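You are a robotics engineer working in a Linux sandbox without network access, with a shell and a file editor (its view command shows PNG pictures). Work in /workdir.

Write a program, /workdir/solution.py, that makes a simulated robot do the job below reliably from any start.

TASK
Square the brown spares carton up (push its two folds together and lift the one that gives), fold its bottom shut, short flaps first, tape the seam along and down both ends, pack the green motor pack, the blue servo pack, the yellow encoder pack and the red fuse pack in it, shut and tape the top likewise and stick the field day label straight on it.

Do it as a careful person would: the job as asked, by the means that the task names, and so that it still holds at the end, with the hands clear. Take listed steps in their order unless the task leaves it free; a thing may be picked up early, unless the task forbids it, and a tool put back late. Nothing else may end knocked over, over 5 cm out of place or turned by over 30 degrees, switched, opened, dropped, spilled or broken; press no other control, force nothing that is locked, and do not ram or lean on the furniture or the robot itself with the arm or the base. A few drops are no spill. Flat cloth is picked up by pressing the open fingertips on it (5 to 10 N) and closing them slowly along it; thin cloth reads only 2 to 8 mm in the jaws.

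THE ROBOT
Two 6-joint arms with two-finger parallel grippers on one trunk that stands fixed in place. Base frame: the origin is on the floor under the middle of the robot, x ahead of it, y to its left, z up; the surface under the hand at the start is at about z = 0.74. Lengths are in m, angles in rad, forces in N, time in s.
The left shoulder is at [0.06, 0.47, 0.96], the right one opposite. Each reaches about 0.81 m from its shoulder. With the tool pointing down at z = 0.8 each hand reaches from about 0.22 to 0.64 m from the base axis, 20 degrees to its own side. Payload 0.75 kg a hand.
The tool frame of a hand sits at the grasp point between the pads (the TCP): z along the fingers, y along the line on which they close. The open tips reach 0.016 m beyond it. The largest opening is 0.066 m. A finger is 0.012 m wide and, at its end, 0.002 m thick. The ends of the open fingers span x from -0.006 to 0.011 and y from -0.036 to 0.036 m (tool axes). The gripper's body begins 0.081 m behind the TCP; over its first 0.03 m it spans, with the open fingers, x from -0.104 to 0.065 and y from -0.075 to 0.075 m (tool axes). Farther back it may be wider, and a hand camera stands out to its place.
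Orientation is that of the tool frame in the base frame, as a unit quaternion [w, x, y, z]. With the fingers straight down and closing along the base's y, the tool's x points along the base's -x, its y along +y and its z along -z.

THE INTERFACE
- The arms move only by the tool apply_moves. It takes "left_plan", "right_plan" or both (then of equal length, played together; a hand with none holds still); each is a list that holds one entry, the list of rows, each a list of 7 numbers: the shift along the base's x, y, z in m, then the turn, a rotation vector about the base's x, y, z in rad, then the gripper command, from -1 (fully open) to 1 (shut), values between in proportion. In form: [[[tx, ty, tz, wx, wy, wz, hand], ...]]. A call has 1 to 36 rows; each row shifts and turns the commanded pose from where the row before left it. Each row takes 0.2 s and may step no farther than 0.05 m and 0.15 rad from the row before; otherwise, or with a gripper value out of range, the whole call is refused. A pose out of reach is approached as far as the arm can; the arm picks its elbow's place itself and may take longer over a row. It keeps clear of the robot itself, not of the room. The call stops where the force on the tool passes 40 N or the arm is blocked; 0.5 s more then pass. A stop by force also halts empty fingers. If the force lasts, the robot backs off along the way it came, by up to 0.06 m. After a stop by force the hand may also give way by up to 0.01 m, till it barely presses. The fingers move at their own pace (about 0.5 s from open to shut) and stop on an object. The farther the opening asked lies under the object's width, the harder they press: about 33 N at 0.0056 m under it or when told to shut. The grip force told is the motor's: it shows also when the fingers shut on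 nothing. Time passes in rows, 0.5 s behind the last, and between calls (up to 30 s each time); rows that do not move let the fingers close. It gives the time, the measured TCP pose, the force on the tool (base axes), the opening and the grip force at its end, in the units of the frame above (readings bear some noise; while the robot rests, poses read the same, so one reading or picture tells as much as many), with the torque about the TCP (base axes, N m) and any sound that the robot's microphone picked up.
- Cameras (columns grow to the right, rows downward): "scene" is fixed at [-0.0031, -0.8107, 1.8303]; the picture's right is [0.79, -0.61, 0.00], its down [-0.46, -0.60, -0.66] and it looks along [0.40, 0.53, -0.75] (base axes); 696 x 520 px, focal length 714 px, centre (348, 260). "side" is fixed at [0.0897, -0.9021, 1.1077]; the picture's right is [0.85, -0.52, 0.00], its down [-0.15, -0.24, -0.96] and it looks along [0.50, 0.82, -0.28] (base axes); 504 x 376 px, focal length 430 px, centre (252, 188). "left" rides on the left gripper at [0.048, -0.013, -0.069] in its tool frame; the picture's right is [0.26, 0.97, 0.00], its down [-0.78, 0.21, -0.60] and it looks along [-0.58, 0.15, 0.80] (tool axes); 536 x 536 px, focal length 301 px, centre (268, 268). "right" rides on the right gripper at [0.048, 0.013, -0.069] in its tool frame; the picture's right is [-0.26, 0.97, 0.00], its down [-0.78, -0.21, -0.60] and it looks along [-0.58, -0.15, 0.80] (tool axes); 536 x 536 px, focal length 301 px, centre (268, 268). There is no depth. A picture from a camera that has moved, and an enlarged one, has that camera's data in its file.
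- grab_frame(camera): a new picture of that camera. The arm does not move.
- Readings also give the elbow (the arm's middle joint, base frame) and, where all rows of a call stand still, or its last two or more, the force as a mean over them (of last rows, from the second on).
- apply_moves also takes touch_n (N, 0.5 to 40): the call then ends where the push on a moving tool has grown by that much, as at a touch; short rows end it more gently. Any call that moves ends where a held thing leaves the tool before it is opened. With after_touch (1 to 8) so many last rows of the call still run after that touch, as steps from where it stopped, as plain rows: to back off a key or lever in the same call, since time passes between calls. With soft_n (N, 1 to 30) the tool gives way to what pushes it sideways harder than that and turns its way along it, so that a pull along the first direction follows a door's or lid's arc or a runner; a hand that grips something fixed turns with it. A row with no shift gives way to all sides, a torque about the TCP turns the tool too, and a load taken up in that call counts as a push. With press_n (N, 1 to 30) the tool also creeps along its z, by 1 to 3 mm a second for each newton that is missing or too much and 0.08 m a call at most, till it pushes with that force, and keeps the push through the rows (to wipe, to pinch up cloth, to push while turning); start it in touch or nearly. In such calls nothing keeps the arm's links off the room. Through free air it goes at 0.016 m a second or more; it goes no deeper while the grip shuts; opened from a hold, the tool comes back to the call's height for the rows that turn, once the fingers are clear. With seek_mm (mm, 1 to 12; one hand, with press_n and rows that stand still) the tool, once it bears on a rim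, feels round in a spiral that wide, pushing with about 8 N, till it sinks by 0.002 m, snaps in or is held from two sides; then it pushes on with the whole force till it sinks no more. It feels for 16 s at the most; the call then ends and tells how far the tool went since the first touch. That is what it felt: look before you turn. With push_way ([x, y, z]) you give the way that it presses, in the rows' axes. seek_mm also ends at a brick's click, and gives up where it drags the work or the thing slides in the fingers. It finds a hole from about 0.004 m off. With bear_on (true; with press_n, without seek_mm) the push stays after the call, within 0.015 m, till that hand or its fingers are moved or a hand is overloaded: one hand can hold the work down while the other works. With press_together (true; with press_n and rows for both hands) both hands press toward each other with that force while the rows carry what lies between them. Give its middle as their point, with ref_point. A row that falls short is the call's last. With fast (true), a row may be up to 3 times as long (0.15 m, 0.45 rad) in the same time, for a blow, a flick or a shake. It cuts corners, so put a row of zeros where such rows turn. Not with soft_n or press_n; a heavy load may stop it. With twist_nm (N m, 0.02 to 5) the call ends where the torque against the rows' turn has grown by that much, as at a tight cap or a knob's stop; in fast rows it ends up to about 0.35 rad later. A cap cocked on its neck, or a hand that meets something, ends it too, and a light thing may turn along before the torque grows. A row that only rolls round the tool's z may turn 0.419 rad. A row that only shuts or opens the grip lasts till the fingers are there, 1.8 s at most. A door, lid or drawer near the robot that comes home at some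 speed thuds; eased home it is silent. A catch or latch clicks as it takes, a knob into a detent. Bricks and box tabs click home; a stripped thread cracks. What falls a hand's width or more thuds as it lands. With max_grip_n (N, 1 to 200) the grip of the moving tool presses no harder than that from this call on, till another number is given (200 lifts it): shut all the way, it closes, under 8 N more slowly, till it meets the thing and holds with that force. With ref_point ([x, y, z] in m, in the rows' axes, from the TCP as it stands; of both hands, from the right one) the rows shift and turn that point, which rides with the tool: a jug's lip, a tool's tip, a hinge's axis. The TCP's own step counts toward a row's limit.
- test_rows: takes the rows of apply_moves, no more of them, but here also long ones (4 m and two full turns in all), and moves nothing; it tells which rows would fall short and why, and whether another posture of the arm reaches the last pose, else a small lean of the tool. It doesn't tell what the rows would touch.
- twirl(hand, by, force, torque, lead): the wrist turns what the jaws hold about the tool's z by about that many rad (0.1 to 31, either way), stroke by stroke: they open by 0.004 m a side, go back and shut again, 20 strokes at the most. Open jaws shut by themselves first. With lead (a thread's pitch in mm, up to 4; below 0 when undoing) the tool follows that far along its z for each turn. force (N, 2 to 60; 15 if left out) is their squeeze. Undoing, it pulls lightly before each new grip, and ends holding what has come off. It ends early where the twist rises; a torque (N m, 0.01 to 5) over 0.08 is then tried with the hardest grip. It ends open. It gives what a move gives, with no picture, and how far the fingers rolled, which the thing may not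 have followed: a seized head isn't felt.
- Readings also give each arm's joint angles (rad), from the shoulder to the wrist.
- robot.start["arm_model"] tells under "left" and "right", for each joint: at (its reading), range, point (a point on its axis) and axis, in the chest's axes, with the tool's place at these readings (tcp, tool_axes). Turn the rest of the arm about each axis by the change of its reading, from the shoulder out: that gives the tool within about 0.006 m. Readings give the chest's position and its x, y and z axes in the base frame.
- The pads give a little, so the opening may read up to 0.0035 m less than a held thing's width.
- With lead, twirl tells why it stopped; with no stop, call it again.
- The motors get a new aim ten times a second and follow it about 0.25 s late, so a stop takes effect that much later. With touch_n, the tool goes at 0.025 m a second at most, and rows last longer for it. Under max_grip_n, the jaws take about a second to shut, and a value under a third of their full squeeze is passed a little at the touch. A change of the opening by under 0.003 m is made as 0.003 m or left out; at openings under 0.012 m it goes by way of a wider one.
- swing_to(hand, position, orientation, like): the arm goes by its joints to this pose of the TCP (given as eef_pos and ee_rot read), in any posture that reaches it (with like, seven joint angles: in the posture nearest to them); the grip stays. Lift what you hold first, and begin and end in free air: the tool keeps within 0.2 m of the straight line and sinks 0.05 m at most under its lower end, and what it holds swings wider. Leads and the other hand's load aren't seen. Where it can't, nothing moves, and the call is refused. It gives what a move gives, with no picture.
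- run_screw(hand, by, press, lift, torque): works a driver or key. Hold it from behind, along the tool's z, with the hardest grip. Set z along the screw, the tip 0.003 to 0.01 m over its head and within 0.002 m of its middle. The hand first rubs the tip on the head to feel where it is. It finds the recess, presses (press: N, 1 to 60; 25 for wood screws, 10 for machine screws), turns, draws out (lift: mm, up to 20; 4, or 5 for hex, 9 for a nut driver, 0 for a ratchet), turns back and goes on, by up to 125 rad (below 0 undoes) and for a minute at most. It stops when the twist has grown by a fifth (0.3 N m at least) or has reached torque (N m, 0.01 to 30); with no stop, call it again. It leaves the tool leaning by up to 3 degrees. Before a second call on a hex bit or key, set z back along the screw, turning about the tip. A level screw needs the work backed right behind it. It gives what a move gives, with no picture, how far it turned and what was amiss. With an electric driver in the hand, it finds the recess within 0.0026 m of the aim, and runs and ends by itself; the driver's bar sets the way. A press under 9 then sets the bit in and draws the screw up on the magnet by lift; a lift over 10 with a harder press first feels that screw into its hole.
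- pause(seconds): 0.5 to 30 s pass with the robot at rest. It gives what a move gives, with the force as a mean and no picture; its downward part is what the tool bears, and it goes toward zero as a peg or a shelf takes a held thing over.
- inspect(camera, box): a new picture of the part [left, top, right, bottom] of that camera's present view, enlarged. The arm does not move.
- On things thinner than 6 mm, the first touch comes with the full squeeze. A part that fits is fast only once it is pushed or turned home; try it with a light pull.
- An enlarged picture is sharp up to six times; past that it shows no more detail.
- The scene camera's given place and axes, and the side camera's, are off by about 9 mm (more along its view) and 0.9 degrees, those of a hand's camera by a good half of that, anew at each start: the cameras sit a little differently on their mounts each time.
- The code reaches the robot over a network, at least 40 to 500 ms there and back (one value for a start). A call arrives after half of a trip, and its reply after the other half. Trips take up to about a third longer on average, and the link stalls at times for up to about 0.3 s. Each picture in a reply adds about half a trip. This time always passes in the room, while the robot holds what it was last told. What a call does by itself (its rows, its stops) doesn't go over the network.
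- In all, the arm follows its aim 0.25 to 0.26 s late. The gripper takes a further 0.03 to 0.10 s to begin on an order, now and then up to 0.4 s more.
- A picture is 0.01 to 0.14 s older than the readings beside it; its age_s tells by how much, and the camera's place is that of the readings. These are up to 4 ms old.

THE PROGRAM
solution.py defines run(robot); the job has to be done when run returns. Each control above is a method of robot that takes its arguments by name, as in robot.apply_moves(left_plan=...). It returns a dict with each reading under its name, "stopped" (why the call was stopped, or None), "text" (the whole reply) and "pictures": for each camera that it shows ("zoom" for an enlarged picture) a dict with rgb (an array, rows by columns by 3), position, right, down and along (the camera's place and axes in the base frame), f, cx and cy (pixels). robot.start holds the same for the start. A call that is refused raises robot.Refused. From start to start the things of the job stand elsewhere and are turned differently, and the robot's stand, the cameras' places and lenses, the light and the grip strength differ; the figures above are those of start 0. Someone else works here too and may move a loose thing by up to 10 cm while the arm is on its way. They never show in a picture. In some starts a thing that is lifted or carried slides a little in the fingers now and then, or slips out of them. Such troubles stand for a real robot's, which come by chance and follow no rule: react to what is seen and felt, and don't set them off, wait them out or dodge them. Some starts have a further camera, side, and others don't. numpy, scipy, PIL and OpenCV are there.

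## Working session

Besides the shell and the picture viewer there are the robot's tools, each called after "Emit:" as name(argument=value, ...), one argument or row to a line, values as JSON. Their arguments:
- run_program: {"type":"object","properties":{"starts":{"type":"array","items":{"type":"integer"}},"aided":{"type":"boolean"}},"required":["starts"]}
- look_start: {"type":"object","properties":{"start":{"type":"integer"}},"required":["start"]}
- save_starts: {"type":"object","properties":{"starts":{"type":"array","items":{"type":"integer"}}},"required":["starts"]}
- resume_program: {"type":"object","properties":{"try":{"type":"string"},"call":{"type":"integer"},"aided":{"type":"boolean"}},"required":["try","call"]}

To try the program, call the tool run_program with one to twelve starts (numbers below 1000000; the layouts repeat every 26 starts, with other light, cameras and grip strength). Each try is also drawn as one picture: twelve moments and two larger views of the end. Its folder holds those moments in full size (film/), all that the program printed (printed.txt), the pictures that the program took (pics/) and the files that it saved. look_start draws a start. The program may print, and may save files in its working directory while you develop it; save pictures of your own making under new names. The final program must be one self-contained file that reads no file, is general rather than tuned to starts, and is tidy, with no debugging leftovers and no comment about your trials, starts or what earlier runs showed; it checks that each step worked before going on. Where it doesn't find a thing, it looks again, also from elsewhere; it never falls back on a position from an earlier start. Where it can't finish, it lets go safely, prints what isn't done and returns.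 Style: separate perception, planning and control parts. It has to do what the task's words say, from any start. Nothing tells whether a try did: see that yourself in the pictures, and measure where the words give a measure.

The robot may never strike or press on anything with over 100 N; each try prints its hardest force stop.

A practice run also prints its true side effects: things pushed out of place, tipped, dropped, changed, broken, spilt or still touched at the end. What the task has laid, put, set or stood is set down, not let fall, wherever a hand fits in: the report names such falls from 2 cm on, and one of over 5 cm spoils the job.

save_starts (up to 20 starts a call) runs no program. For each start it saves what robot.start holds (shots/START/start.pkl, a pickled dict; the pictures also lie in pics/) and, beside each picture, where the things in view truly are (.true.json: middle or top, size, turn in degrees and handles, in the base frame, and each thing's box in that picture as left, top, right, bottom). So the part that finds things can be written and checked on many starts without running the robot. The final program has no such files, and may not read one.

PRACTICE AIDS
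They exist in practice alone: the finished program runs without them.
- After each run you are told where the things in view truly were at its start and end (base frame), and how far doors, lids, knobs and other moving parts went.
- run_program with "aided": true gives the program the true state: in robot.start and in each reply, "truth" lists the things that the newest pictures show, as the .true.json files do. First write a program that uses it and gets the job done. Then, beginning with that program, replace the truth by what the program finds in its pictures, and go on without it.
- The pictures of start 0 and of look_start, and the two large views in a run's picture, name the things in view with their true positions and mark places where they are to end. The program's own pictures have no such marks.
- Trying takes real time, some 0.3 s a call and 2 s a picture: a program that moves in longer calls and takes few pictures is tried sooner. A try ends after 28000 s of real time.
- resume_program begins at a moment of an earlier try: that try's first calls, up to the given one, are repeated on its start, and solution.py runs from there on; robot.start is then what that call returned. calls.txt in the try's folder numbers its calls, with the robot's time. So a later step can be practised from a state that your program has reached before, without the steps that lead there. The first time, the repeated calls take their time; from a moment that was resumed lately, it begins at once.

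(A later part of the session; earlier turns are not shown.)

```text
truly, at the end (base frame, m): brown spares carton middle [0.463, -0.084, 0.792], turned -52.0 degrees; green motor pack middle [0.428, -0.116, 0.767], turned -52.0 degrees; brown spares carton inside top [0.402, -0.131, 0.748], turned -52.0 degrees; blue servo pack middle [0.375, -0.152, 0.762], turned 128.0 degrees; yellow encoder pack middle [0.381, -0.154, 0.798], turned -141.0 degrees; red fuse pack middle [0.432, -0.108, 0.799], turned -141.0 degrees; field day label middle [0.58, 0.079, 0.815], turned -87.0 degrees; brown spares carton right top flap middle [0.448, -0.193, 0.836], turned to 94.7 degrees (shut 90.0, open 0.0); brown spares carton left top flap middle [0.36, -0.075, 0.836], turned to 94.9 degrees (shut 90.0, open 0.0); brown spares carton back top flap middle [0.322, -0.201, 0.868], turned to -49.3 degrees (shut 90.0, open 0.0); brown spares carton front top flap middle [0.488, -0.065, 0.865], turned to -55.1 degrees (shut 90.0, open 0.0); brown spares carton right wall middle [0.473, -0.222, 0.792], turned to 87.5 degrees (shut 90.0, open 0.0); brown spares carton left wall middle [0.335, -0.046, 0.792], turned to 87.5 degrees (shut 90.0, open 0.0); brown spares carton back wall middle [0.345, -0.183, 0.792], turned to 92.5 degrees (shut 90.0, open 0.0); brown spares carton right bottom flap middle [0.448, -0.193, 0.745], turned to 89.7 degrees (shut 90.0, open 0.0); brown spares carton left bottom flap middle [0.36, -0.075, 0.745], turned to 89.7 degrees (shut 90.0, open 0.0)
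truly, parts that move: brown spares carton left bottom flap turns from 90 (shut) to 0 (open) degrees: 0 at the start, 0 to 155.4 on the way, 89.7 at the end; brown spares carton front bottom flap turns from 90 (shut) to 0 (open) degrees: 0 at the start, -25.6 to 90.5 on the way, 90 at the end; brown spares carton left wall turns from 90 (shut) to 0 (open) degrees: 2 at the start, 2 to 135 on the way, 87.5 at the end; brown spares carton back bottom flap turns from 90 (shut) to 0 (open) degrees: 0 at the start, -33.2 to 90.5 on the way, 90 at the end; brown spares carton left top flap turns from 90 (shut) to 0 (open) degrees: 0 at the start, 0 to 155.9 on the way, 94.9 at the end; brown spares carton back wall turns from 90 (shut) to 0 (open) degrees: 178 at the start, 45 to 178 on the way, 92.5 at the end; brown spares carton front top flap turns from 90 (shut) to 0 (open) degrees: 0 at the start, -98.1 to 17.4 on the way, -55.1 at the end; brown spares carton right top flap turns from 90 (shut) to 0 (open) degrees: -0 at the start, -0 to 155.5 on the way, 94.7 at the end
Trouble in folding its top shut: a flap jams.
Trouble in folding its top shut: a flap jams.
Trouble in folding its top shut: a flap jams.
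Trouble in folding its top shut: a flap jams.
Trouble in folding its top shut: a flap jams.
FAILED at 12 784

start 12: the program ran to its end; ended at 1189 s after 744 calls; force stops 0; side effects: none; picture: runs/095_start12/film.png
truly, at the start (base frame, m): brown spares carton middle [0.406, -0.107, 0.742], turned -96.0 degrees; green motor pack middle [0.362, 0.069, 0.76], turned -13.0 degrees; brown spares carton inside top [0.361, -0.102, 0.818], turned -96.0 degrees; blue servo pack middle [0.494, 0.073, 0.757], turned 157.0 degrees; yellow encoder pack middle [0.361, 0.151, 0.759], turned -4.0 degrees; red fuse pack middle [0.616, -0.061, 0.752], turned 177.0 degrees; field day label middle [0.583, 0.187, 0.815], turned -77.0 degrees; brown spares carton front bottom flap middle [0.317, -0.097, 0.742], turned to 0.0 degrees (shut 90.0, open 0.0); brown spares carton left bottom flap middle [0.325, -0.062, 0.748], turned to 0.0 degrees (shut 90.0, open 0.0); brown spares carton left wall middle [0.41, -0.072, 0.748], turned to 2.0 degrees (shut 90.0, open 0.0); brown spares carton back bottom flap middle [0.301, -0.246, 0.751], turned to 0.0 degrees (shut 90.0, open 0.0); brown spares carton back wall middle [0.389, -0.256, 0.751], turned to 178.0 degrees (shut 90.0, open 0.0); brown spares carton left top flap middle [0.494, -0.081, 0.748], turned to 0.0 degrees (shut 90.0, open 0.0); brown spares carton front top flap middle [0.494, -0.117, 0.742], turned to 0.0 degrees (shut 90.0, open 0.0); brown spares carton back top flap middle [0.477, -0.266, 0.751], turned to 0.0 degrees (shut 90.0, open 0.0); label feeder middle [0.619, 0.195, 0.777], turned -77.0 degrees
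truly, at the end (base frame, m): brown spares carton middle [0.459, -0.083, 0.792], turned -53.0 degrees; green motor pack middle [0.425, -0.108, 0.767], turned -52.0 degrees; brown spares carton inside top [0.398, -0.13, 0.748], turned -53.0 degrees; blue servo pack middle [0.372, -0.152, 0.76], turned -51.0 degrees; yellow encoder pack middle [0.375, -0.148, 0.796], turned -141.0 degrees; red fuse pack middle [0.427, -0.106, 0.799], turned -141.0 degrees; field day label middle [0.373, -0.156, 0.845], turned -139.0 degrees; brown spares carton back top flap middle [0.371, -0.158, 0.843], turned to 90.4 degrees (shut 90.0, open 0.0); brown spares carton right top flap middle [0.443, -0.192, 0.836], turned to 94.1 degrees (shut 90.0, open 0.0); brown spares carton back wall middle [0.341, -0.181, 0.792], turned to 92.4 degrees (shut 90.0, open 0.0); brown spares carton right wall middle [0.468, -0.221, 0.792], turned to 87.6 degrees (shut 90.0, open 0.0); brown spares carton front top flap middle [0.429, -0.106, 0.843], turned to 90.4 degrees (shut 90.0, open 0.0); brown spares carton left top flap middle [0.356, -0.073, 0.836], turned to 94.3 degrees (shut 90.0, open 0.0); brown spares carton back bottom flap middle [0.371, -0.158, 0.742], turned to 90.0 degrees (shut 90.0, open 0.0); parcel tape roll middle [0.58, 0.38, 0.764], turned 90.0 degrees; brown spares carton left wall middle [0.332, -0.043, 0.792], turned to 87.6 degrees (shut 90.0, open 0.0)
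truly, parts that move: brown spares carton front bottom flap turns from 90 (shut) to 0 (open) degrees: 0 at the start, -25.3 to 90.7 on the way, 90 at the end; brown spares carton left bottom flap turns from 90 (shut) to 0 (open) degrees: 0 at the start, 0 to 155.4 on the way, 89.7 at the end; brown spares carton left wall turns from 90 (shut) to 0 (open) degrees: 2 at the start, 2 to 135 on the way, 87.6 at the end; brown spares carton back bottom flap turns from 90 (shut) to 0 (open) degrees: 0 at the start, -32.7 to 90.7 on the way, 90 at the end; brown spares carton back wall turns from 90 (shut) to 0 (open) degrees: 178 at the start, 45 to 178 on the way, 92.4 at the end; brown spares carton left top flap turns from 90 (shut) to 0 (open) degrees: 0 at the start, 0 to 155.8 on the way, 94.3 at the end; brown spares carton front top flap turns from 90 (shut) to 0 (open) degrees: 0 at the start, -94.8 to 90.5 on the way, 90.4 at the end; brown spares carton back top flap turns from 90 (shut) to 0 (open) degrees: 0 at the start, -87.9 to 90.4 on the way, 90.4 at the end
Trouble in making room: the hand doesn't get down to the blue pack.
done 744 1189.2

start 13: the program ran to its end; ended at 806 s after 577 calls; force stops 0; side effects: none; picture: runs/095_start13/film.png
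truly, at the start (base frame, m): green motor pack middle [0.353, 0.005, 0.76], turned -99.0 degrees; brown spares carton inside top [0.488, -0.206, 0.818], turned -145.0 degrees; blue servo pack middle [0.343, -0.109, 0.757], turned -13.0 degrees; yellow encoder pack middle [0.369, 0.156, 0.759], turned -156.0 degrees; red fuse pack middle [0.465, 0.024, 0.752], turned 93.0 degrees; field day label middle [0.59, -0.005, 0.815], turned -73.0 degrees; brown spares carton back wall middle [0.39, -0.328, 0.751], turned to 178.0 degrees (shut 90.0, open 0.0); brown spares carton right wall middle [0.361, -0.348, 0.744], turned to 2.0 degrees (shut 90.0, open 0.0); brown spares carton back bottom flap middle [0.34, -0.254, 0.751], turned to 0.0 degrees (shut 90.0, open 0.0); brown spares carton right bottom flap middle [0.313, -0.277, 0.744], turned to -0.0 degrees (shut 90.0, open 0.0); brown spares carton back top flap middle [0.441, -0.401, 0.751], turned to 0.0 degrees (shut 90.0, open 0.0); brown spares carton right top flap middle [0.41, -0.417, 0.744], turned to -0.0 degrees (shut 90.0, open 0.0); brown spares carton front bottom flap middle [0.463, -0.169, 0.742], turned to 0.0 degrees (shut 90.0, open 0.0); brown spares carton left wall middle [0.543, -0.223, 0.748], turned to 2.0 degrees (shut 90.0, open 0.0); brown spares carton front top flap middle [0.564, -0.316, 0.742], turned to 0.0 degrees (shut 90.0, open 0.0); brown spares carton left bottom flap middle [0.494, -0.153, 0.748], turned to 0.0 degrees (shut 90.0, open 0.0)
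truly, at the end (base frame, m): brown spares carton middle [0.378, -0.189, 0.866], turned -44.0 degrees; green motor pack middle [0.354, 0.301, 0.76], turned -29.0 degrees; brown spares carton inside top [0.431, -0.134, 0.911], turned -44.0 degrees; blue servo pack middle [0.412, 0.384, 0.757], turned -13.0 degrees; yellow encoder pack middle [0.474, 0.244, 0.759], turned -28.0 degrees; red fuse pack middle [0.534, 0.322, 0.752], turned 163.0 degrees; field day label middle [0.59, -0.005, 0.815], turned -73.0 degrees; brown spares carton front bottom flap middle [0.399, -0.168, 0.941], turned to 51.2 degrees (shut 90.0, open 0.0); brown spares carton left bottom flap middle [0.377, -0.08, 0.91], turned to 94.7 degrees (shut 90.0, open 0.0); brown spares carton back bottom flap middle [0.473, -0.083, 0.954], turned to 17.5 degrees (shut 90.0, open 0.0); brown spares carton left wall middle [0.349, -0.055, 0.866], turned to 92.0 degrees (shut 90.0, open 0.0); brown spares carton right bottom flap middle [0.483, -0.184, 0.905], turned to 102.9 degrees (shut 90.0, open 0.0); brown spares carton back wall middle [0.481, -0.074, 0.866], turned to 88.0 degrees (shut 90.0, open 0.0); brown spares carton right wall middle [0.511, -0.209, 0.866], turned to 92.0 degrees (shut 90.0, open 0.0); brown spares carton left top flap middle [0.349, -0.055, 0.782], turned to 0.0 degrees (shut 90.0, open 0.0); brown spares carton front top flap middle [0.379, -0.189, 0.778], turned to 1.1 degrees (shut 90.0, open 0.0)
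truly, parts that move: brown spares carton back wall turns from 90 (shut) to 0 (open) degrees: 178 at the start, 45 to 178 on the way, 88 at the end; brown spares carton right wall turns from 90 (shut) to 0 (open) degrees: 2 at the start, 2 to 135 on the way, 92 at the end; brown spares carton back bottom flap turns from 90 (shut) to 0 (open) degrees: 0 at the start, -33.5 to 38.4 on the way, 17.5 at the end; brown spares carton right bottom flap turns from 90 (shut) to 0 (open) degrees: -0 at the start, -0 to 169.4 on the way, 102.9 at the end; brown spares carton back top flap turns from 90 (shut) to 0 (open) degrees: 0 at the start, -5.6 to 4.5 on the way, 0 at the end; brown spares carton right top flap turns from 90 (shut) to 0 (open) degrees: -0 at the start, -0.1 to 0.2 on the way, -0.1 at the end; brown spares carton front bottom flap turns from 90 (shut) to 0 (open) degrees: 0 at the start, -41.8 to 90.5 on the way, 51.2 at the end; brown spares carton left wall turns from 90 (shut) to 0 (open) degrees: 2 at the start, 2 to 135 on the way, 92 at the end
Trouble in making room: stopped in row 5 (left hand): the held thing left the tool; the commanded pose is now the measured one.
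Trouble in folding its bottom shut: a flap jams.
Trouble in folding its bottom shut: a flap jams.
Trouble in folding its bottom shut: a flap jams.
Trouble in folding its bottom shut: there is no room or no reach to carry the carton.
Trouble in folding its bottom shut: there is no room or no reach to carry the carton.

start 14: the program ran to its end; ended at 972 s after 538 calls; force stops 0; side effects: sp carton left bottom is still touched; sp carton back bottom is still touched; picture: runs/095_start14/film.png
truly, at the start (base frame, m): brown spares carton middle [0.509, -0.284, 0.742], turned -68.0 degrees; green motor pack middle [0.335, -0.013, 0.76], turned -90.0 degrees; brown spares carton inside top [0.467, -0.301, 0.818], turned -68.0 degrees; blue servo pack middle [0.438, -0.101, 0.757], turned -41.0 degrees; yellow encoder pack middle [0.414, 0.062, 0.759], turned 107.0 degrees; red fuse pack middle [0.349, 0.174, 0.752], turned -74.0 degrees; field day label middle [0.608, -0.044, 0.815], turned -76.0 degrees; brown spares carton left bottom flap middle [0.417, -0.284, 0.748], turned to 0.0 degrees (shut 90.0, open 0.0); brown spares carton front bottom flap middle [0.426, -0.318, 0.742], turned to 0.0 degrees (shut 90.0, open 0.0); brown spares carton back bottom flap middle [0.483, -0.457, 0.751], turned to 0.0 degrees (shut 90.0, open 0.0); brown spares carton left wall middle [0.495, -0.252, 0.748], turned to 2.0 degrees (shut 90.0, open 0.0); brown spares carton right bottom flap middle [0.5, -0.488, 0.744], turned to -0.0 degrees (shut 90.0, open 0.0); brown spares carton back wall middle [0.565, -0.423, 0.751], turned to 178.0 degrees (shut 90.0, open 0.0); brown spares carton left top flap middle [0.574, -0.219, 0.748], turned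 to 0.0 degrees (shut 90.0, open 0.0); brown spares carton front top flap middle [0.591, -0.25, 0.742], turned to 0.0 degrees (shut 90.0, open 0.0); brown spares carton back top flap middle [0.648, -0.389, 0.751], turned to 0.0 degrees (shut 90.0, open 0.0)
truly, at the end (base frame, m): brown spares carton middle [0.34, -0.192, 0.867], turned -46.0 degrees; green motor pack middle [0.351, 0.328, 0.76], turned -25.0 degrees; brown spares carton inside top [0.396, -0.139, 0.911], turned -46.0 degrees; blue servo pack middle [0.48, 0.087, 0.757], turned -87.0 degrees; yellow encoder pack middle [0.498, 0.288, 0.759], turned 158.0 degrees; red fuse pack middle [0.472, 0.389, 0.752], turned 169.0 degrees; field day label middle [0.608, -0.044, 0.815], turned -76.0 degrees; brown spares carton left bottom flap middle [0.346, -0.089, 0.91], turned to 94.9 degrees (shut 90.0, open 0.0); brown spares carton back bottom flap middle [0.448, -0.098, 0.954], turned to 16.8 degrees (shut 90.0, open 0.0); brown spares carton left wall middle [0.32, -0.061, 0.866], turned to 87.4 degrees (shut 90.0, open 0.0); brown spares carton front bottom flap middle [0.362, -0.172, 0.941], turned to 52.0 degrees (shut 90.0, open 0.0); brown spares carton back wall middle [0.455, -0.091, 0.866], turned to 92.6 degrees (shut 90.0, open 0.0); brown spares carton right bottom flap middle [0.45, -0.194, 0.911], turned to 94.0 degrees (shut 90.0, open 0.0); brown spares carton left top flap middle [0.32, -0.061, 0.782], turned to 0.0 degrees (shut 90.0, open 0.0); brown spares carton back top flap middle [0.455, -0.091, 0.778], turned to 1.6 degrees (shut 90.0, open 0.0); brown spares carton right wall middle [0.476, -0.222, 0.867], turned to 87.4 degrees (shut 90.0, open 0.0)
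truly, parts that move: brown spares carton left bottom flap turns from 90 (shut) to 0 (open) degrees: 0 at the start, 0 to 155.6 on the way, 94.9 at the end; brown spares carton front bottom flap turns from 90 (shut) to 0 (open) degrees: 0 at the start, -40 to 90.4 on the way, 52 at the end; brown spares carton back bottom flap turns from 90 (shut) to 0 (open) degrees: 0 at the start, -30.9 to 37.4 on the way, 16.8 at the end; brown spares carton left wall turns from 90 (shut) to 0 (open) degrees: 2 at the start, 2 to 135 on the way, 87.4 at the end; brown spares carton right bottom flap turns from 90 (shut) to 0 (open) degrees: -0 at the start, -0.2 to 155.1 on the way, 94 at the end; brown spares carton back wall turns from 90 (shut) to 0 (open) degrees: 178 at the start, 45 to 178 on the way, 92.6 at the end; brown spares carton left top flap turns from 90 (shut) to 0 (open) degrees: 0 at the start, 0 to 0 on the way, 0 at the end; brown spares carton front top flap turns from 90 (shut) to 0 (open) degrees: 0 at the start, -0.1 to 8.7 on the way, 1.2 at the end
Trouble in making room: the jaws missed the blue pack.
Trouble in folding its bottom shut: a flap jams.
Trouble in folding its bottom shut: a flap jams.
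Trouble in folding its bottom shut: a move fell short.
Trouble in folding its bottom shut: it found no way there; nothing moved.
Trouble in drawing clear: it found no way there; nothing moved.
Trouble in folding its bottom shut: it found no way there; nothing moved.

start 15: the program ran to its end; ended at 1205 s after 808 calls; force stops 0; side effects: sp carton back top is still touched; sp carton front top is still touched; picture: runs/095_start15/film.png
truly, at the start (base frame, m): green motor pack middle [0.463, 0.279, 0.76], turned 97.0 degrees; brown spares carton inside top [0.451, -0.144, 0.818], turned -90.0 degrees; blue servo pack middle [0.451, 0.054, 0.757], turned -174.0 degrees; yellow encoder pack middle [0.348, 0.034, 0.759], turned -38.0 degrees; red fuse pack middle [0.338, 0.136, 0.752], turned -7.0 degrees; field day label middle [0.597, 0.104, 0.815], turned -89.0 degrees; brown spares carton front bottom flap middle [0.407, -0.144, 0.742], turned to 0.0 degrees (shut 90.0, open 0.0); brown spares carton back bottom flap middle [0.406, -0.294, 0.751], turned to 0.0 degrees (shut 90.0, open 0.0); brown spares carton left bottom flap middle [0.411, -0.109, 0.748], turned to 0.0 degrees (shut 90.0, open 0.0); brown spares carton right bottom flap middle [0.41, -0.329, 0.744], turned to -0.0 degrees (shut 90.0, open 0.0); brown spares carton back wall middle [0.495, -0.295, 0.751], turned to 178.0 degrees (shut 90.0, open 0.0); brown spares carton left wall middle [0.496, -0.11, 0.748], turned to 2.0 degrees (shut 90.0, open 0.0); brown spares carton right wall middle [0.495, -0.33, 0.744], turned to 2.0 degrees (shut 90.0, open 0.0); brown spares carton left top flap middle [0.58, -0.11, 0.748], turned to 0.0 degrees (shut 90.0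, open 0.0); brown spares carton front top flap middle [0.584, -0.145, 0.742], turned to 0.0 degrees (shut 90.0, open 0.0); brown spares carton back top flap middle [0.584, -0.295, 0.751], turned to 0.0 degrees (shut 90.0, open 0.0)
truly, at the end (base frame, m): brown spares carton middle [0.466, -0.076, 0.792], turned -53.0 degrees; green motor pack middle [0.428, -0.099, 0.767], turned 133.0 degrees; brown spares carton inside top [0.405, -0.123, 0.748], turned -53.0 degrees; blue servo pack middle [0.38, -0.146, 0.76], turned 128.0 degrees; yellow encoder pack middle [0.38, -0.143, 0.796], turned -142.0 degrees; red fuse pack middle [0.438, -0.098, 0.799], turned 39.0 degrees; field day label middle [0.597, 0.104, 0.815], turned -89.0 degrees; brown spares carton front top flap middle [0.456, -0.083, 0.879], turned to 18.8 degrees (shut 90.0, open 0.0); brown spares carton back top flap middle [0.349, -0.173, 0.881], turned to 1.8 degrees (shut 90.0, open 0.0); brown spares carton left top flap middle [0.363, -0.065, 0.836], turned to 94.5 degrees (shut 90.0, open 0.0); brown spares carton back wall middle [0.348, -0.174, 0.792], turned to 92.5 degrees (shut 90.0, open 0.0); brown spares carton right top flap middle [0.45, -0.185, 0.837], turned to 93.8 degrees (shut 90.0, open 0.0); brown spares carton left wall middle [0.339, -0.036, 0.792], turned to 87.5 degrees (shut 90.0, open 0.0); brown spares carton front bottom flap middle [0.436, -0.099, 0.742], turned to 90.0 degrees (shut 90.0, open 0.0); brown spares carton left bottom flap middle [0.363, -0.065, 0.745], turned to 89.7 degrees (shut 90.0, open 0.0); brown spares carton back bottom flap middle [0.378, -0.151, 0.742], turned to 90.0 degrees (shut 90.0, open 0.0)
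truly, parts that move: brown spares carton front bottom flap turns from 90 (shut) to 0 (open) degrees: 0 at the start, -24.8 to 90.6 on the way, 90 at the end; brown spares carton back bottom flap turns from 90 (shut) to 0 (open) degrees: 0 at the start, -33.2 to 90.6 on the way, 90 at the end; brown spares carton left bottom flap turns from 90 (shut) to 0 (open) degrees: 0 at the start, 0 to 155.2 on the way, 89.7 at the end; brown spares carton right bottom flap turns from 90 (shut) to 0 (open) degrees: -0 at the start, -0 to 154.9 on the way, 89.7 at the end; brown spares carton back wall turns from 90 (shut) to 0 (open) degrees: 178 at the start, 45 to 178 on the way, 92.5 at the end; brown spares carton left wall turns from 90 (shut) to 0 (open) degrees: 2 at the start, 2 to 135 on the way, 87.5 at the end; brown spares carton right wall turns from 90 (shut) to 0 (open) degrees: 2 at the start, 2 to 135 on the way, 87.5 at the end; brown spares carton left top flap turns from 90 (shut) to 0 (open) degrees: 0 at the start, 0 to 156 on the way, 94.5 at the end
Trouble in making room: the hand doesn't get down to the yellow pack.
Trouble in squaring the carton up: the fold doesn't give.
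Trouble in squaring the carton up: the fold doesn't give.
Trouble in folding its bottom shut: a long flap doesn't stay out.
Trouble in packing the yellow pack: a hand is held up on its way.
Trouble in folding its top shut: a flap jams.

start 16: the program ran to its end; ended at 393 s after 268 calls; force stops 0; side effects: none; picture: runs/095_start16/film.png
truly, at the start (base frame, m): brown spares carton middle [0.532, -0.171, 0.742], turned -94.0 degrees; green motor pack middle [0.437, 0.044, 0.76], turned -178.0 degrees; brown spares carton inside top [0.488, -0.169, 0.818], turned -94.0 degrees; blue servo pack middle [0.433, 0.135, 0.757], turned -76.0 degrees; yellow encoder pack middle [0.513, 0.156, 0.759], turned -107.0 degrees; red fuse pack middle [0.508, 0.248, 0.752], turned -109.0 degrees; field day label middle [0.602, 0.095, 0.815], turned -94.0 degrees; brown spares carton left bottom flap middle [0.449, -0.131, 0.748], turned to 0.0 degrees (shut 90.0, open 0.0); brown spares carton front bottom flap middle [0.443, -0.166, 0.742], turned to 0.0 degrees (shut 90.0, open 0.0); brown spares carton back bottom flap middle [0.434, -0.316, 0.751], turned to 0.0 degrees (shut 90.0, open 0.0); brown spares carton left wall middle [0.534, -0.136, 0.748], turned to 2.0 degrees (shut 90.0, open 0.0); brown spares carton right bottom flap middle [0.436, -0.351, 0.744], turned to -0.0 degrees (shut 90.0, open 0.0); brown spares carton back wall middle [0.523, -0.321, 0.751], turned to 178.0 degrees (shut 90.0, open 0.0); brown spares carton right wall middle [0.521, -0.356, 0.744], turned to 2.0 degrees (shut 90.0, open 0.0); brown spares carton left top flap middle [0.619, -0.142, 0.748], turned to 0.0 degrees (shut 90.0, open 0.0); brown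 spares carton front top flap middle [0.621, -0.177, 0.742], turned to 0.0 degrees (shut 90.0, open 0.0)
truly, at the end (base frame, m): brown spares carton middle [0.387, -0.175, 0.866], turned -50.0 degrees; green motor pack middle [0.422, 0.337, 0.76], turned 159.0 degrees; brown spares carton inside top [0.446, -0.126, 0.911], turned -50.0 degrees; blue servo pack middle [0.505, 0.419, 0.757], turned -7.0 degrees; yellow encoder pack middle [0.513, 0.156, 0.759], turned -107.0 degrees; red fuse pack middle [0.508, 0.248, 0.752], turned -109.0 degrees; field day label middle [0.602, 0.095, 0.815], turned -94.0 degrees; brown spares carton front bottom flap middle [0.397, -0.166, 0.953], turned to 20.3 degrees (shut 90.0, open 0.0); brown spares carton left bottom flap middle [0.4, -0.072, 0.911], turned to 92.9 degrees (shut 90.0, open 0.0); brown spares carton left wall middle [0.377, -0.041, 0.866], turned to 88.0 degrees (shut 90.0, open 0.0); brown spares carton back bottom flap middle [0.504, -0.085, 0.955], turned to 10.1 degrees (shut 90.0, open 0.0); brown spares carton right bottom flap middle [0.496, -0.184, 0.911], turned to 93.1 degrees (shut 90.0, open 0.0); brown spares carton back wall middle [0.509, -0.081, 0.866], turned to 92.0 degrees (shut 90.0, open 0.0); brown spares carton left top flap middle [0.377, -0.041, 0.782], turned to 0.0 degrees (shut 90.0, open 0.0); brown spares carton right wall middle [0.519, -0.214, 0.866], turned to 88.0 degrees (shut 90.0, open 0.0); brown spares carton front top flap middle [0.387, -0.175, 0.778], turned to -1.0 degrees (shut 90.0, open 0.0)
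truly, parts that move: brown spares carton left bottom flap turns from 90 (shut) to 0 (open) degrees: 0 at the start, 0 to 153.6 on the way, 92.9 at the end; brown spares carton front bottom flap turns from 90 (shut) to 0 (open) degrees: 0 at the start, -20.2 to 43.9 on the way, 20.3 at the end; brown spares carton back bottom flap turns from 90 (shut) to 0 (open) degrees: 0 at the start, -29.3 to 28.2 on the way, 10.1 at the end; brown spares carton left wall turns from 90 (shut) to 0 (open) degrees: 2 at the start, 2 to 135 on the way, 88 at the end; brown spares carton right bottom flap turns from 90 (shut) to 0 (open) degrees: -0 at the start, -0 to 153.9 on the way, 93.1 at the end; brown spares carton back wall turns from 90 (shut) to 0 (open) degrees: 178 at the start, 45 to 178 on the way, 92 at the end; brown spares carton right wall turns from 90 (shut) to 0 (open) degrees: 2 at the start, 2 to 135 on the way, 88 at the end; brown spares carton left top flap turns from 90 (shut) to 0 (open) degrees: 0 at the start, 0 to 0 on the way, 0 at the end
Trouble in folding its bottom shut: a flap jams.
Trouble in folding its bottom shut: there is no room or no reach to carry the carton.
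Trouble in folding its bottom shut: there is no room or no reach to carry the carton.
Trouble in folding its bottom shut: there is no room or no reach to carry the carton.
Trouble in folding its bottom shut: there is no room or no reach to carry the carton.
FAILED at 4 268

start 17: the program ran to its end; ended at 640 s after 363 calls; force stops 0; side effects: none; picture: runs/095_start17/film.png
truly, at the start (base frame, m): brown spares carton middle [0.453, -0.259, 0.742], turned -30.0 degrees; green motor pack middle [0.363, 0.013, 0.76], turned 78.0 degrees; brown spares carton inside top [0.431, -0.298, 0.818], turned -30.0 degrees; blue servo pack middle [0.486, -0.05, 0.757], turned -49.0 degrees; yellow encoder pack middle [0.322, 0.112, 0.759], turned 163.0 degrees; red fuse pack middle [0.483, 0.172, 0.752], turned 84.0 degrees; field day label middle [0.614, -0.103, 0.815], turned -92.0 degrees; brown spares carton left bottom flap middle [0.38, -0.315, 0.748], turned to 0.0 degrees (shut 90.0, open 0.0); brown spares carton left wall middle [0.423, -0.241, 0.748], turned to 2.0 degrees (shut 90.0, open 0.0); brown spares carton front bottom flap middle [0.408, -0.336, 0.742], turned to 0.0 degrees (shut 90.0, open 0.0); brown spares carton left top flap middle [0.465, -0.168, 0.748], turned to 0.0 degrees (shut 90.0, open 0.0); brown spares carton front top flap middle [0.498, -0.182, 0.742], turned to 0.0 degrees (shut 90.0, open 0.0); brown spares carton back bottom flap middle [0.538, -0.411, 0.751], turned to 0.0 degrees (shut 90.0, open 0.0); brown spares carton back wall middle [0.583, -0.334, 0.751], turned to 178.0 degrees (shut 90.0, open 0.0); brown spares carton back top flap middle [0.627, -0.258, 0.751], turned to 0.0 degrees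 (shut 90.0, open 0.0); parcel tape roll middle [0.58, 0.18, 0.764], turned 90.0 degrees
truly, at the end (base frame, m): brown spares carton middle [0.36, -0.175, 0.866], turned -53.0 degrees; green motor pack middle [0.487, 0.34, 0.76], turned 163.0 degrees; brown spares carton inside top [0.421, -0.128, 0.911], turned -53.0 degrees; blue servo pack middle [0.585, 0.021, 0.757], turned -41.0 degrees; yellow encoder pack middle [0.385, 0.277, 0.759], turned -31.0 degrees; red fuse pack middle [0.483, 0.172, 0.752], turned 84.0 degrees; field day label middle [0.614, -0.103, 0.815], turned -92.0 degrees; brown spares carton right bottom flap middle [0.469, -0.188, 0.91], turned to 94.1 degrees (shut 90.0, open 0.0); brown spares carton right wall middle [0.491, -0.219, 0.866], turned to 87.4 degrees (shut 90.0, open 0.0); brown spares carton front bottom flap middle [0.385, -0.156, 0.94], turned to 52.7 degrees (shut 90.0, open 0.0); red tape gun middle [0.548, -0.371, 0.769], turned -60.0 degrees; brown spares carton back bottom flap middle [0.462, -0.105, 0.94], turned to 52.8 degrees (shut 90.0, open 0.0); brown spares carton right top flap middle [0.491, -0.219, 0.782], turned to 0.3 degrees (shut 90.0, open 0.0); brown spares carton front top flap middle [0.36, -0.175, 0.778], turned to -0.1 degrees (shut 90.0, open 0.0); brown spares carton left bottom flap middle [0.377, -0.073, 0.91], turned to 94.4 degrees (shut 90.0, open 0.0); brown spares carton back wall middle [0.486, -0.086, 0.866], turned to 92.6 degrees (shut 90.0, open 0.0)
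truly, parts that move: brown spares carton left bottom flap turns from 90 (shut) to 0 (open) degrees: 0 at the start, 0 to 155.7 on the way, 94.4 at the end; brown spares carton left wall turns from 90 (shut) to 0 (open) degrees: 2 at the start, 2 to 135 on the way, 87.4 at the end; brown spares carton front bottom flap turns from 90 (shut) to 0 (open) degrees: 0 at the start, -25.1 to 90.5 on the way, 52.7 at the end; brown spares carton left top flap turns from 90 (shut) to 0 (open) degrees: 0 at the start, 0 to 0.4 on the way, 0.2 at the end; brown spares carton front top flap turns from 90 (shut) to 0 (open) degrees: 0 at the start, -0.1 to 0.8 on the way, -0.1 at the end; brown spares carton back bottom flap turns from 90 (shut) to 0 (open) degrees: 0 at the start, -32.7 to 90.5 on the way, 52.8 at the end; brown spares carton back wall turns from 90 (shut) to 0 (open) degrees: 178 at the start, 45 to 178 on the way, 92.6 at the end; brown spares carton back top flap turns from 90 (shut) to 0 (open) degrees: 0 at the start, -0.2 to 3 on the way, 0.9 at the end
Trouble in taping its bottom: stopped in row 3 (right hand): the held thing left the tool; the commanded pose is now the measured one.
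Trouble in taping its bottom: there is no room or no reach to put the fallen tape gun back.
Trouble in taping its bottom: there is no room or no reach to take the tape gun.
Trouble in taping its bottom: there is no room or no reach to take the tape gun.
Trouble in taping its bottom: there is no room or no reach to take the tape gun.
FAILED at 5 363
```

```bash
cd /workdir; cp -r src src_095; for s in 16 10; do echo "=== $s"; n=$(grep -n "STEP 4" runs/095_start$s/log.txt | cut -d: -f1); tail -n +$n runs/095_start$s/log.txt | grep -v "grab_\|inspe\|travel/swing\|swing/swing\|set_jaws" | sed 's/ apply//; s/\[(.l., [0-9]*), (.r., [0-9]*)\]//; s/  */ /g; s/\[ /[/g; s/ \]/]/g; s/0\././g' | cut -c1-215 | head -42; done
```

```text
=== 16
# STEP 4 folding its bottom shut 166
# find_carton carton(.432 -.159 31.7) inv [28. 4. -2. -2.] .2s TRUE in [.428, -.155, .911] y-59.0 tNone bb=0 bw=91 fb=0 ft=0 lb=0 lt=0 lw=88 rb=0 rw=88
178 t=282.3 g/bend/reach |l p[.451 -.078 .978] e[1 2 -8] f[4 -5 2] g0 |r p[.335 -.12 .989] e[-3 -2 1] f[0 1 2] g0
179 t=283.1 bend/reach/settle |l p[.45 -.081 .991] e[-1 -1 5] f[-1 1 -2] g0 |r p[.34 -.118 .989] e[1 0 0] f[-3 -3 -1] g0
180 [('l', 1)] t=284.0 bend/reach/settle |l p[.45 -.08 .985] e[0 -1 -1] f[5 -8 1] g0
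181 t=285.2 spread/g/bend |l p[.463 -.073 .993] e[-6 -4 5] f[-6 3 1] g0 |r p[.323 -.128 .987] e[2 1 -3] f[7 6 0] g0
182 t=286.2 spread/g/bend |l p[.467 -.07 .992] e[-11 -7 4] f[-9 3 0] g0 |r p[.313 -.135 .985] e[2 0 -4] f[9 6 0] g0
183 t=287.3 spread/g/bend |l p[.476 -.065 .987] e[-11 -8 2] f[-3 -7 0] g0 |r p[.304 -.141 .983] e[2 -1 -4] f[10 6 2] g0
184 pause {'seconds': 3} t=29.9 g/bend/pause |l p[.476 -.065 .986] e[-12 -8 1] f[-3 -6 1] g0 |r p[.303 -.142 .983] e[1 -2 -4] f[8 5 1] g0
185 t=293.8 spread/g/bend |l p[.461 -.072 1.069] e[-2 0 3] f[-6 8 -3] g0 |r p[.327 -.127 1.069] e[0 -2 1] f[0 0 -2] g0
# find_carton carton(.417 -.159 23.7) inv [21. 4. -15. -2.] .2s TRUE in [.414, -.16, .911] y-68.0 tNone bb=-13 bw=87 fb=-8 ft=0 lb=0 lt=0 lw=92 rb=0 rw=92
200 t=31.6 g/bend/reach |l p[.36 -.027 .986] e[1 0 3] f[0 -1 2] g40 |r p[.474 -.293 .983] e[0 -3 1] f[1 1 1] g40
201 t=311.5 bend/reach/settle |l p[.358 -.027 .98] e[-1 0 -2] f[1 -1 1] g40 |r p[.474 -.288 .982] e[0 1 0] f[-6 -2 -1] g40
202 [('l', 1)] t=312.4 bend/reach/settle |l p[.358 -.027 .982] e[-1 0 -1] f[-2 4 0] g40
203 t=314.0 fold/g/bend |l p[.372 -.059 .988] e[-2 1 1] f[-5 9 0] g40 |r p[.461 -.257 .985] e[1 0 -2] f[7 -2 1] g40
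204 t=315.6 fold/g/bend |l p[.385 -.085 .973] e[0 1 -1] f[-4 8 1] g40 |r p[.449 -.233 .97] e[1 -2 -4] f[3 -3 4] g40
205 t=317.0 fold/g/bend |l p[.391 -.099 .943] e[0 3 -6] f[-5 9 4] g40 |r p[.444 -.219 .944] e[3 -4 -4] f[2 -2 5] g40
206 t=318.6 fold/g/bend |l p[.39 -.097 .954] e[0 1 -4] f[0 1 -2] g40 |r p[.445 -.219 .955] e[2 0 -3] f[1 -1 -2] g40
207 t=32.5 fold/g/bend |l p[.377 -.07 .954] e[-1 0 -2] f[5 -8 1] g40 |r p[.454 -.245 .956] e[-1 2 -1] f[1 1 2] g40
208 t=322.1 fold/g/bend |l p[.381 -.08 .929] e[-2 2 -10] f[-2 3 6] g40 |r p[.45 -.237 .934] e[0 -2 -5] f[2 -1 8] g40
209 t=323.6 fold/g/bend |l p[.379 -.078 .907] e[-5 5 -13] f[-2 2 4] g40 |r p[.445 -.232 .912] e[-4 1 -9] f[1 2 5] g40
210 t=324.6 fold/g/bend |l p[.377 -.076 .903] e[-4 2 -1] f[1 -4 6] g40 |r p[.449 -.235 .902] e[-3 4 -2] f[2 8 7] g40
211 t=325.6 fold/g/bend |l p[.375 -.073 .902] e[-4 -2 4] f[6 -13 6] g40 |r p[.448 -.233 .901] e[-6 11 2] f[-1 11 9] g40
212 pause {'seconds': 10} t=336.2 g/bend/pause |l p[.375 -.073 .902] e[-4 -1 4] f[4 -10 8] g40 |r p[.448 -.233 .901] e[-6 12 3] f[-2 10 6] g40
213 t=339.0 fold/g/bend |l p[.381 -.073 1.041] e[2 1 -1] f[-4 7 -2] g40 |r p[.454 -.244 1.039] e[0 -2 -4] f[0 0 -2] g40
# find_carton carton(.415 -.156 23.4) inv [9. 9. -16. -1.] .2s TRUE in [.414, -.158, .911] y-67.0 tNone bb=-13 bw=88 fb=-8 ft=0 lb=93 lt=0 lw=91 rb=93 rw=91
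228 t=356.2 g/bend/reach |l p[.52 -.063 .979] e[1 1 3] f[1 -1 2] g0 |r p[.277 -.151 .982] e[0 -1 1] f[-1 0 2] g0
229 [('l', 1)] t=357.1 bend/reach/settle |l p[.517 -.066 .976] e[-2 -2 1] f[0 0 2] g0
230 t=358.1 bend/reach/settle |l p[.519 -.065 .975] e[0 -1 -1] f[0 0 0] g0 |r p[.277 -.149 .982] e[1 1 0] f[-3 -3 -2] g0
231 t=359.6 fold/g/bend |l p[.493 -.074 .968] e[2 2 -12] f[8 -5 -2] g0 |r p[.307 -.139 .985] e[4 -1 0] f[-6 -4 0] g0
232 t=361.0 fold/g/bend |l p[.471 -.08 .964] e[6 7 -18] f[11 -3 0] g0 |r p[.333 -.131 .982] e[7 -2 -3] f[-9 -7 -2] g0
233 t=362.5 fold/g/bend |l p[.463 -.08 .961] e[19 16 -13] f[12 -2 4] g0 |r p[.347 -.12 .972] e[1 0 -4] f[-9 -5 4] g0
# TROUBLE a flap jams
235 [('l', 9)] t=365.1 rec/recover/withdraw |l p[.46 -.057 1.016] e[6 5 -9] f[1 0 -2] g0
236 swing {'hand': 'left'} t=366.0 withdraw/take_over/jump |l p[.458 -.058 1.017] e[4 3 -8] f[0 0 0] g0
237 [('r', 8)] t=368.2 rec/recover/withdraw |r p[.36 -.134 1.029] e[0 1 -1] f[0 1 -2] g0
238 swing {'hand': 'right'} t=369.1 withdraw/take_over/jump |r p[.36 -.134 1.03] e[1 1 -1] f[2 1 1] g0
# find_carton carton(.451 -.129 4.6) inv [9. 9. 8. 23.] .2s TRUE in [.446, -.126, .911] y-5.0 tNone bb=10 bw=92 fb=20 ft=-1 lb=92 lt=0 lw=88 rb=93 rw=88
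246 swing {'hand': 'left'} t=378.4 withdraw/take_over/jump |l p[.288 .068 1.097] e[-1 2 -1] f[-2 2 -2] g66
247 swing {'hand': 'right'} t=379.2 withdraw/take_over/jump |r p[.283 -.274 1.176] e[-1 -1 2] f[2 1 2] g66
# find_carton carton(.451 -.126 41.2) inv [9. 9. 1. 3.] .2s TRUE in [.446, -.126, .911] y-5.0 tNone bb=10 bw=92 fb=20 ft=-1 lb=92 lt=0 lw=88 rb=93 rw=88
253 swing {'hand': 'left'} t=383.0 withdraw/take_over/jump |l p[.311 .085 1.097] e[-1 0 0] f[-1 2 0] g66
=== 10
# STEP 4 folding its bottom shut 220
# find_carton carton(.409 -.136 37.9) inv [. -1. -1. -5.] .1s TRUE in [.403, -.13, .911] y-53.0 tNone bb=0 bt=1 bw=94 fb=0 lb=0 lt=0 lw=85 rb=0 rw=85
232 t=347.5 g/bend/reach |l p[.419 -.056 .986] e[0 0 -1] f[0 -1 2] g0 |r p[.312 -.106 .99] e[1 0 2] f[1 -1 1] g0
233 [('r', 1)] t=348.3 bend/reach/settle |r p[.311 -.106 .987] e[-1 0 -2] f[0 1 1] g0
234 [('r', 1)] t=349.1 bend/reach/settle |r p[.312 -.106 .987] e[1 0 -1] f[3 3 0] g0
235 t=35.3 spread/g/bend |l p[.428 -.05 .985] e[-8 -6 -2] f[2 -9 1] g0 |r p[.296 -.12 .988] e[0 -2 -1] f[6 5 0] g0
236 t=351.3 spread/g/bend |l p[.434 -.043 .983] e[-10 -6 -5] f[-3 -6 1] g0 |r p[.286 -.129 .987] e[-1 -3 -3] f[8 7 -1] g0
237 t=352.3 spread/g/bend |l p[.438 -.04 .98] e[-16 -10 -6] f[-3 -10 4] g0 |r p[.277 -.136 .985] e[0 -4 -2] f[9 8 0] g0
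238 pause {'seconds': 3} t=355.9 g/bend/pause |l p[.439 -.038 .979] e[-15 -9 -7] f[-1 -8 1] g0 |r p[.277 -.137 .985] e[0 -4 -3] f[8 7 0] g0
239 t=358.5 spread/g/bend |l p[.429 -.049 1.068] e[-1 -1 1] f[-4 5 -2] g0 |r p[.301 -.115 1.069] e[1 0 0] f[2 0 -2] g0
# find_carton carton(.401 -.144 3.1) inv [-1. . -16. -12.] .2s TRUE in [.397, -.143, .911] y-6.0 tNone bb=-13 bt=0 bw=87 fb=-9 lb=0 lt=0 lw=92 rb=0 rw=92
254 t=375.0 g/bend/reach |l p[.325 -.011 .978] e[0 1 1] f[0 0 2] g39 |r p[.474 -.269 .985] e[1 -2 2] f[1 0 1] g40
255 t=375.8 bend/reach/settle |l p[.326 -.012 .977] e[1 0 0] f[-2 5 0] g39 |r p[.472 -.267 .981] e[-1 1 -1] f[1 0 1] g40
256 [('r', 1)] t=376.6 bend/reach/settle |r p[.474 -.268 .983] e[1 0 0] f[-4 -1 -2] g40
257 t=378.4 fold/g/bend |l p[.348 -.054 .989] e[1 -2 1] f[-4 7 0] g39 |r p[.457 -.239 .986] e[2 -2 -1] f[7 -2 2] g40
258 t=379.8 fold/g/bend |l p[.361 -.077 .972] e[0 -1 -2] f[-4 7 1] g39 |r p[.445 -.218 .972] e[4 -6 -2] f[5 -3 2] g40
259 t=381.2 fold/g/bend |l p[.37 -.089 .943] e[-1 1 -6] f[-5 7 3] g39 |r p[.437 -.204 .945] e[5 -8 -3] f[2 -3 6] g40
260 t=383.0 fold/g/bend |l p[.368 -.089 .954] e[0 -2 -4] f[1 -2 -2] g39 |r p[.437 -.203 .958] e[3 -2 0] f[1 0 -1] g40
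261 t=384.8 fold/g/bend |l p[.354 -.062 .954] e[1 -1 -3] f[4 -5 1] g39 |r p[.45 -.224 .958] e[0 2 1] f[0 0 2] g40
262 t=386.4 fold/g/bend |l p[.359 -.07 .929] e[0 2 -10] f[-2 2 6] g39 |r p[.445 -.22 .932] e[2 -4 -6] f[1 -1 9] g39
263 t=387.8 fold/g/bend |l p[.358 -.067 .903] e[-2 6 -17] f[-1 2 2] g39 |r p[.441 -.216 .913] e[-1 -2 -7] f[2 4 3] g40
# TROUBLE a flap jams
265 [('l', 12)] t=391.0 rec/recover/withdraw |l p[.352 -.059 1.035] e[-1 0 3] f[-4 6 -2] g39
266 swing {'hand': 'left'} t=391.8 withdraw/take_over/jump |l p[.351 -.059 1.035] e[-2 -1 2] f[-1 1 -2] g39
267 [('r', 12)] t=394.8 rec/recover/withdraw |r p[.451 -.231 1.034] e[1 -1 1] f[0 0 -2] g40
268 swing {'hand': 'right'} t=395.6 withdraw/take_over/jump |r p[.451 -.231 1.034] e[1 -1 1] f[0 -1 0] g40
# find_carton carton(.431 -.194 26.7) inv [24. 69. -18. -12.] .2s TRUE in [.425, -.189, .911] y-63.0 tNone bb=-13 bw=91 fb=-9 ft=0 lb=77 lt=0 lw=88 rb=70 rw=88
282 t=413.1 g/carry/reach |l p[.369 -.067 .861] e[1 0 1] f[0 0 2] g44 |r p[.497 -.325 .857] e[0 0 1] f[1 0 2] g45
283 [('l', 1)] t=413.9 carry/reach/settle |l p[.368 -.068 .86] e[0 -1 1] f[1 -2 1] g44
284 t=415.9 slide/g/carry |l p[.378 -.089 .852] e[1 -2 2] f[-10 18 2] g44 |r p[.489 -.318 .845] e[2 -12 -1] f[12 -13 -2] g45
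285 t=418.3 slide/g/carry |l p[.339 -.047 .847] e[-2 -5 -2] f[-2 3 -2] g44 |r p[.486 -.254 .848] e[5 -12 1] f[2 -10 1] g45
286 t=419.3 slide/g/carry |l p[.339 -.046 .847] e[-2 -4 -1] f[-5 8 1] g44 |r p[.486 -.253 .845] e[5 -10 1] f[1 -9 1] g45
287 t=422.5 slide/g/carry |l p[.318 -.01 1.017] e[0 -1 -2] f[1 -1 -2] g44 |r p[.505 -.276 1.014] e[0 0 -3] f[0 0 -2] g45
# find_carton carton(.410 -.141 39.2) inv [24. 69. -15. -1.] .1s TRUE in [.404, -.134, .911] y-5.0 tNone bb=-13 bw=94 fb=-9 ft=0 lb=76 lt=0 lw=85 rb=70 rw=85
302 t=44.4 g/bend/reach |l p[.42 -.06 .984] e[1 1 -3] f[1 0 2] g0 |r p[.313 -.113 .989] e[1 0 0] f[0 0 1] g0
303 [('l', 1)] t=441.2 bend/reach/settle |l p[.418 -.063 .99] e[-1 -2 3] f[-1 2 -2] g0
304 [('l', 1)] t=442.1 bend/reach/settle |l p[.42 -.06 .984] e[0 1 -3] f[4 -7 1] g0
305 t=443.3 spread/g/bend |l p[.437 -.046 .982] e[2 2 -6] f[2 -6 0] g0 |r p[.295 -.127 .988] e[-1 -1 -2] f[5 4 1] g0
306 t=444.5 spread/g/bend |l p[.443 -.04 .98] e[-1 1 -8] f[0 -6 1] g0 |r p[.286 -.136 .986] e[-2 -3 -4] f[6 4 -1] g0
307 t=445.5 spread/g/bend |l p[.441 -.04 .979] e[-11 -6 -7] f[-1 -10 2] g0 |r p[.278 -.144 .984] e[-1 -3 -3] f[8 7 2] g0
308 pause {'seconds': 3} t=449.1 g/bend/pause |l p[.441 -.039 .978] e[-12 -6 -7] f[-3 -9 1] g0 |r p[.278 -.144 .985] e[-1 -4 -3] f[9 6 0] g0
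309 t=451.7 spread/g/bend |l p[.429 -.053 1.069] e[-1 0 3] f[-5 6 -3] g0 |r p[.302 -.122 1.068] e[0 0 0] f[0 1 -2] g0
```

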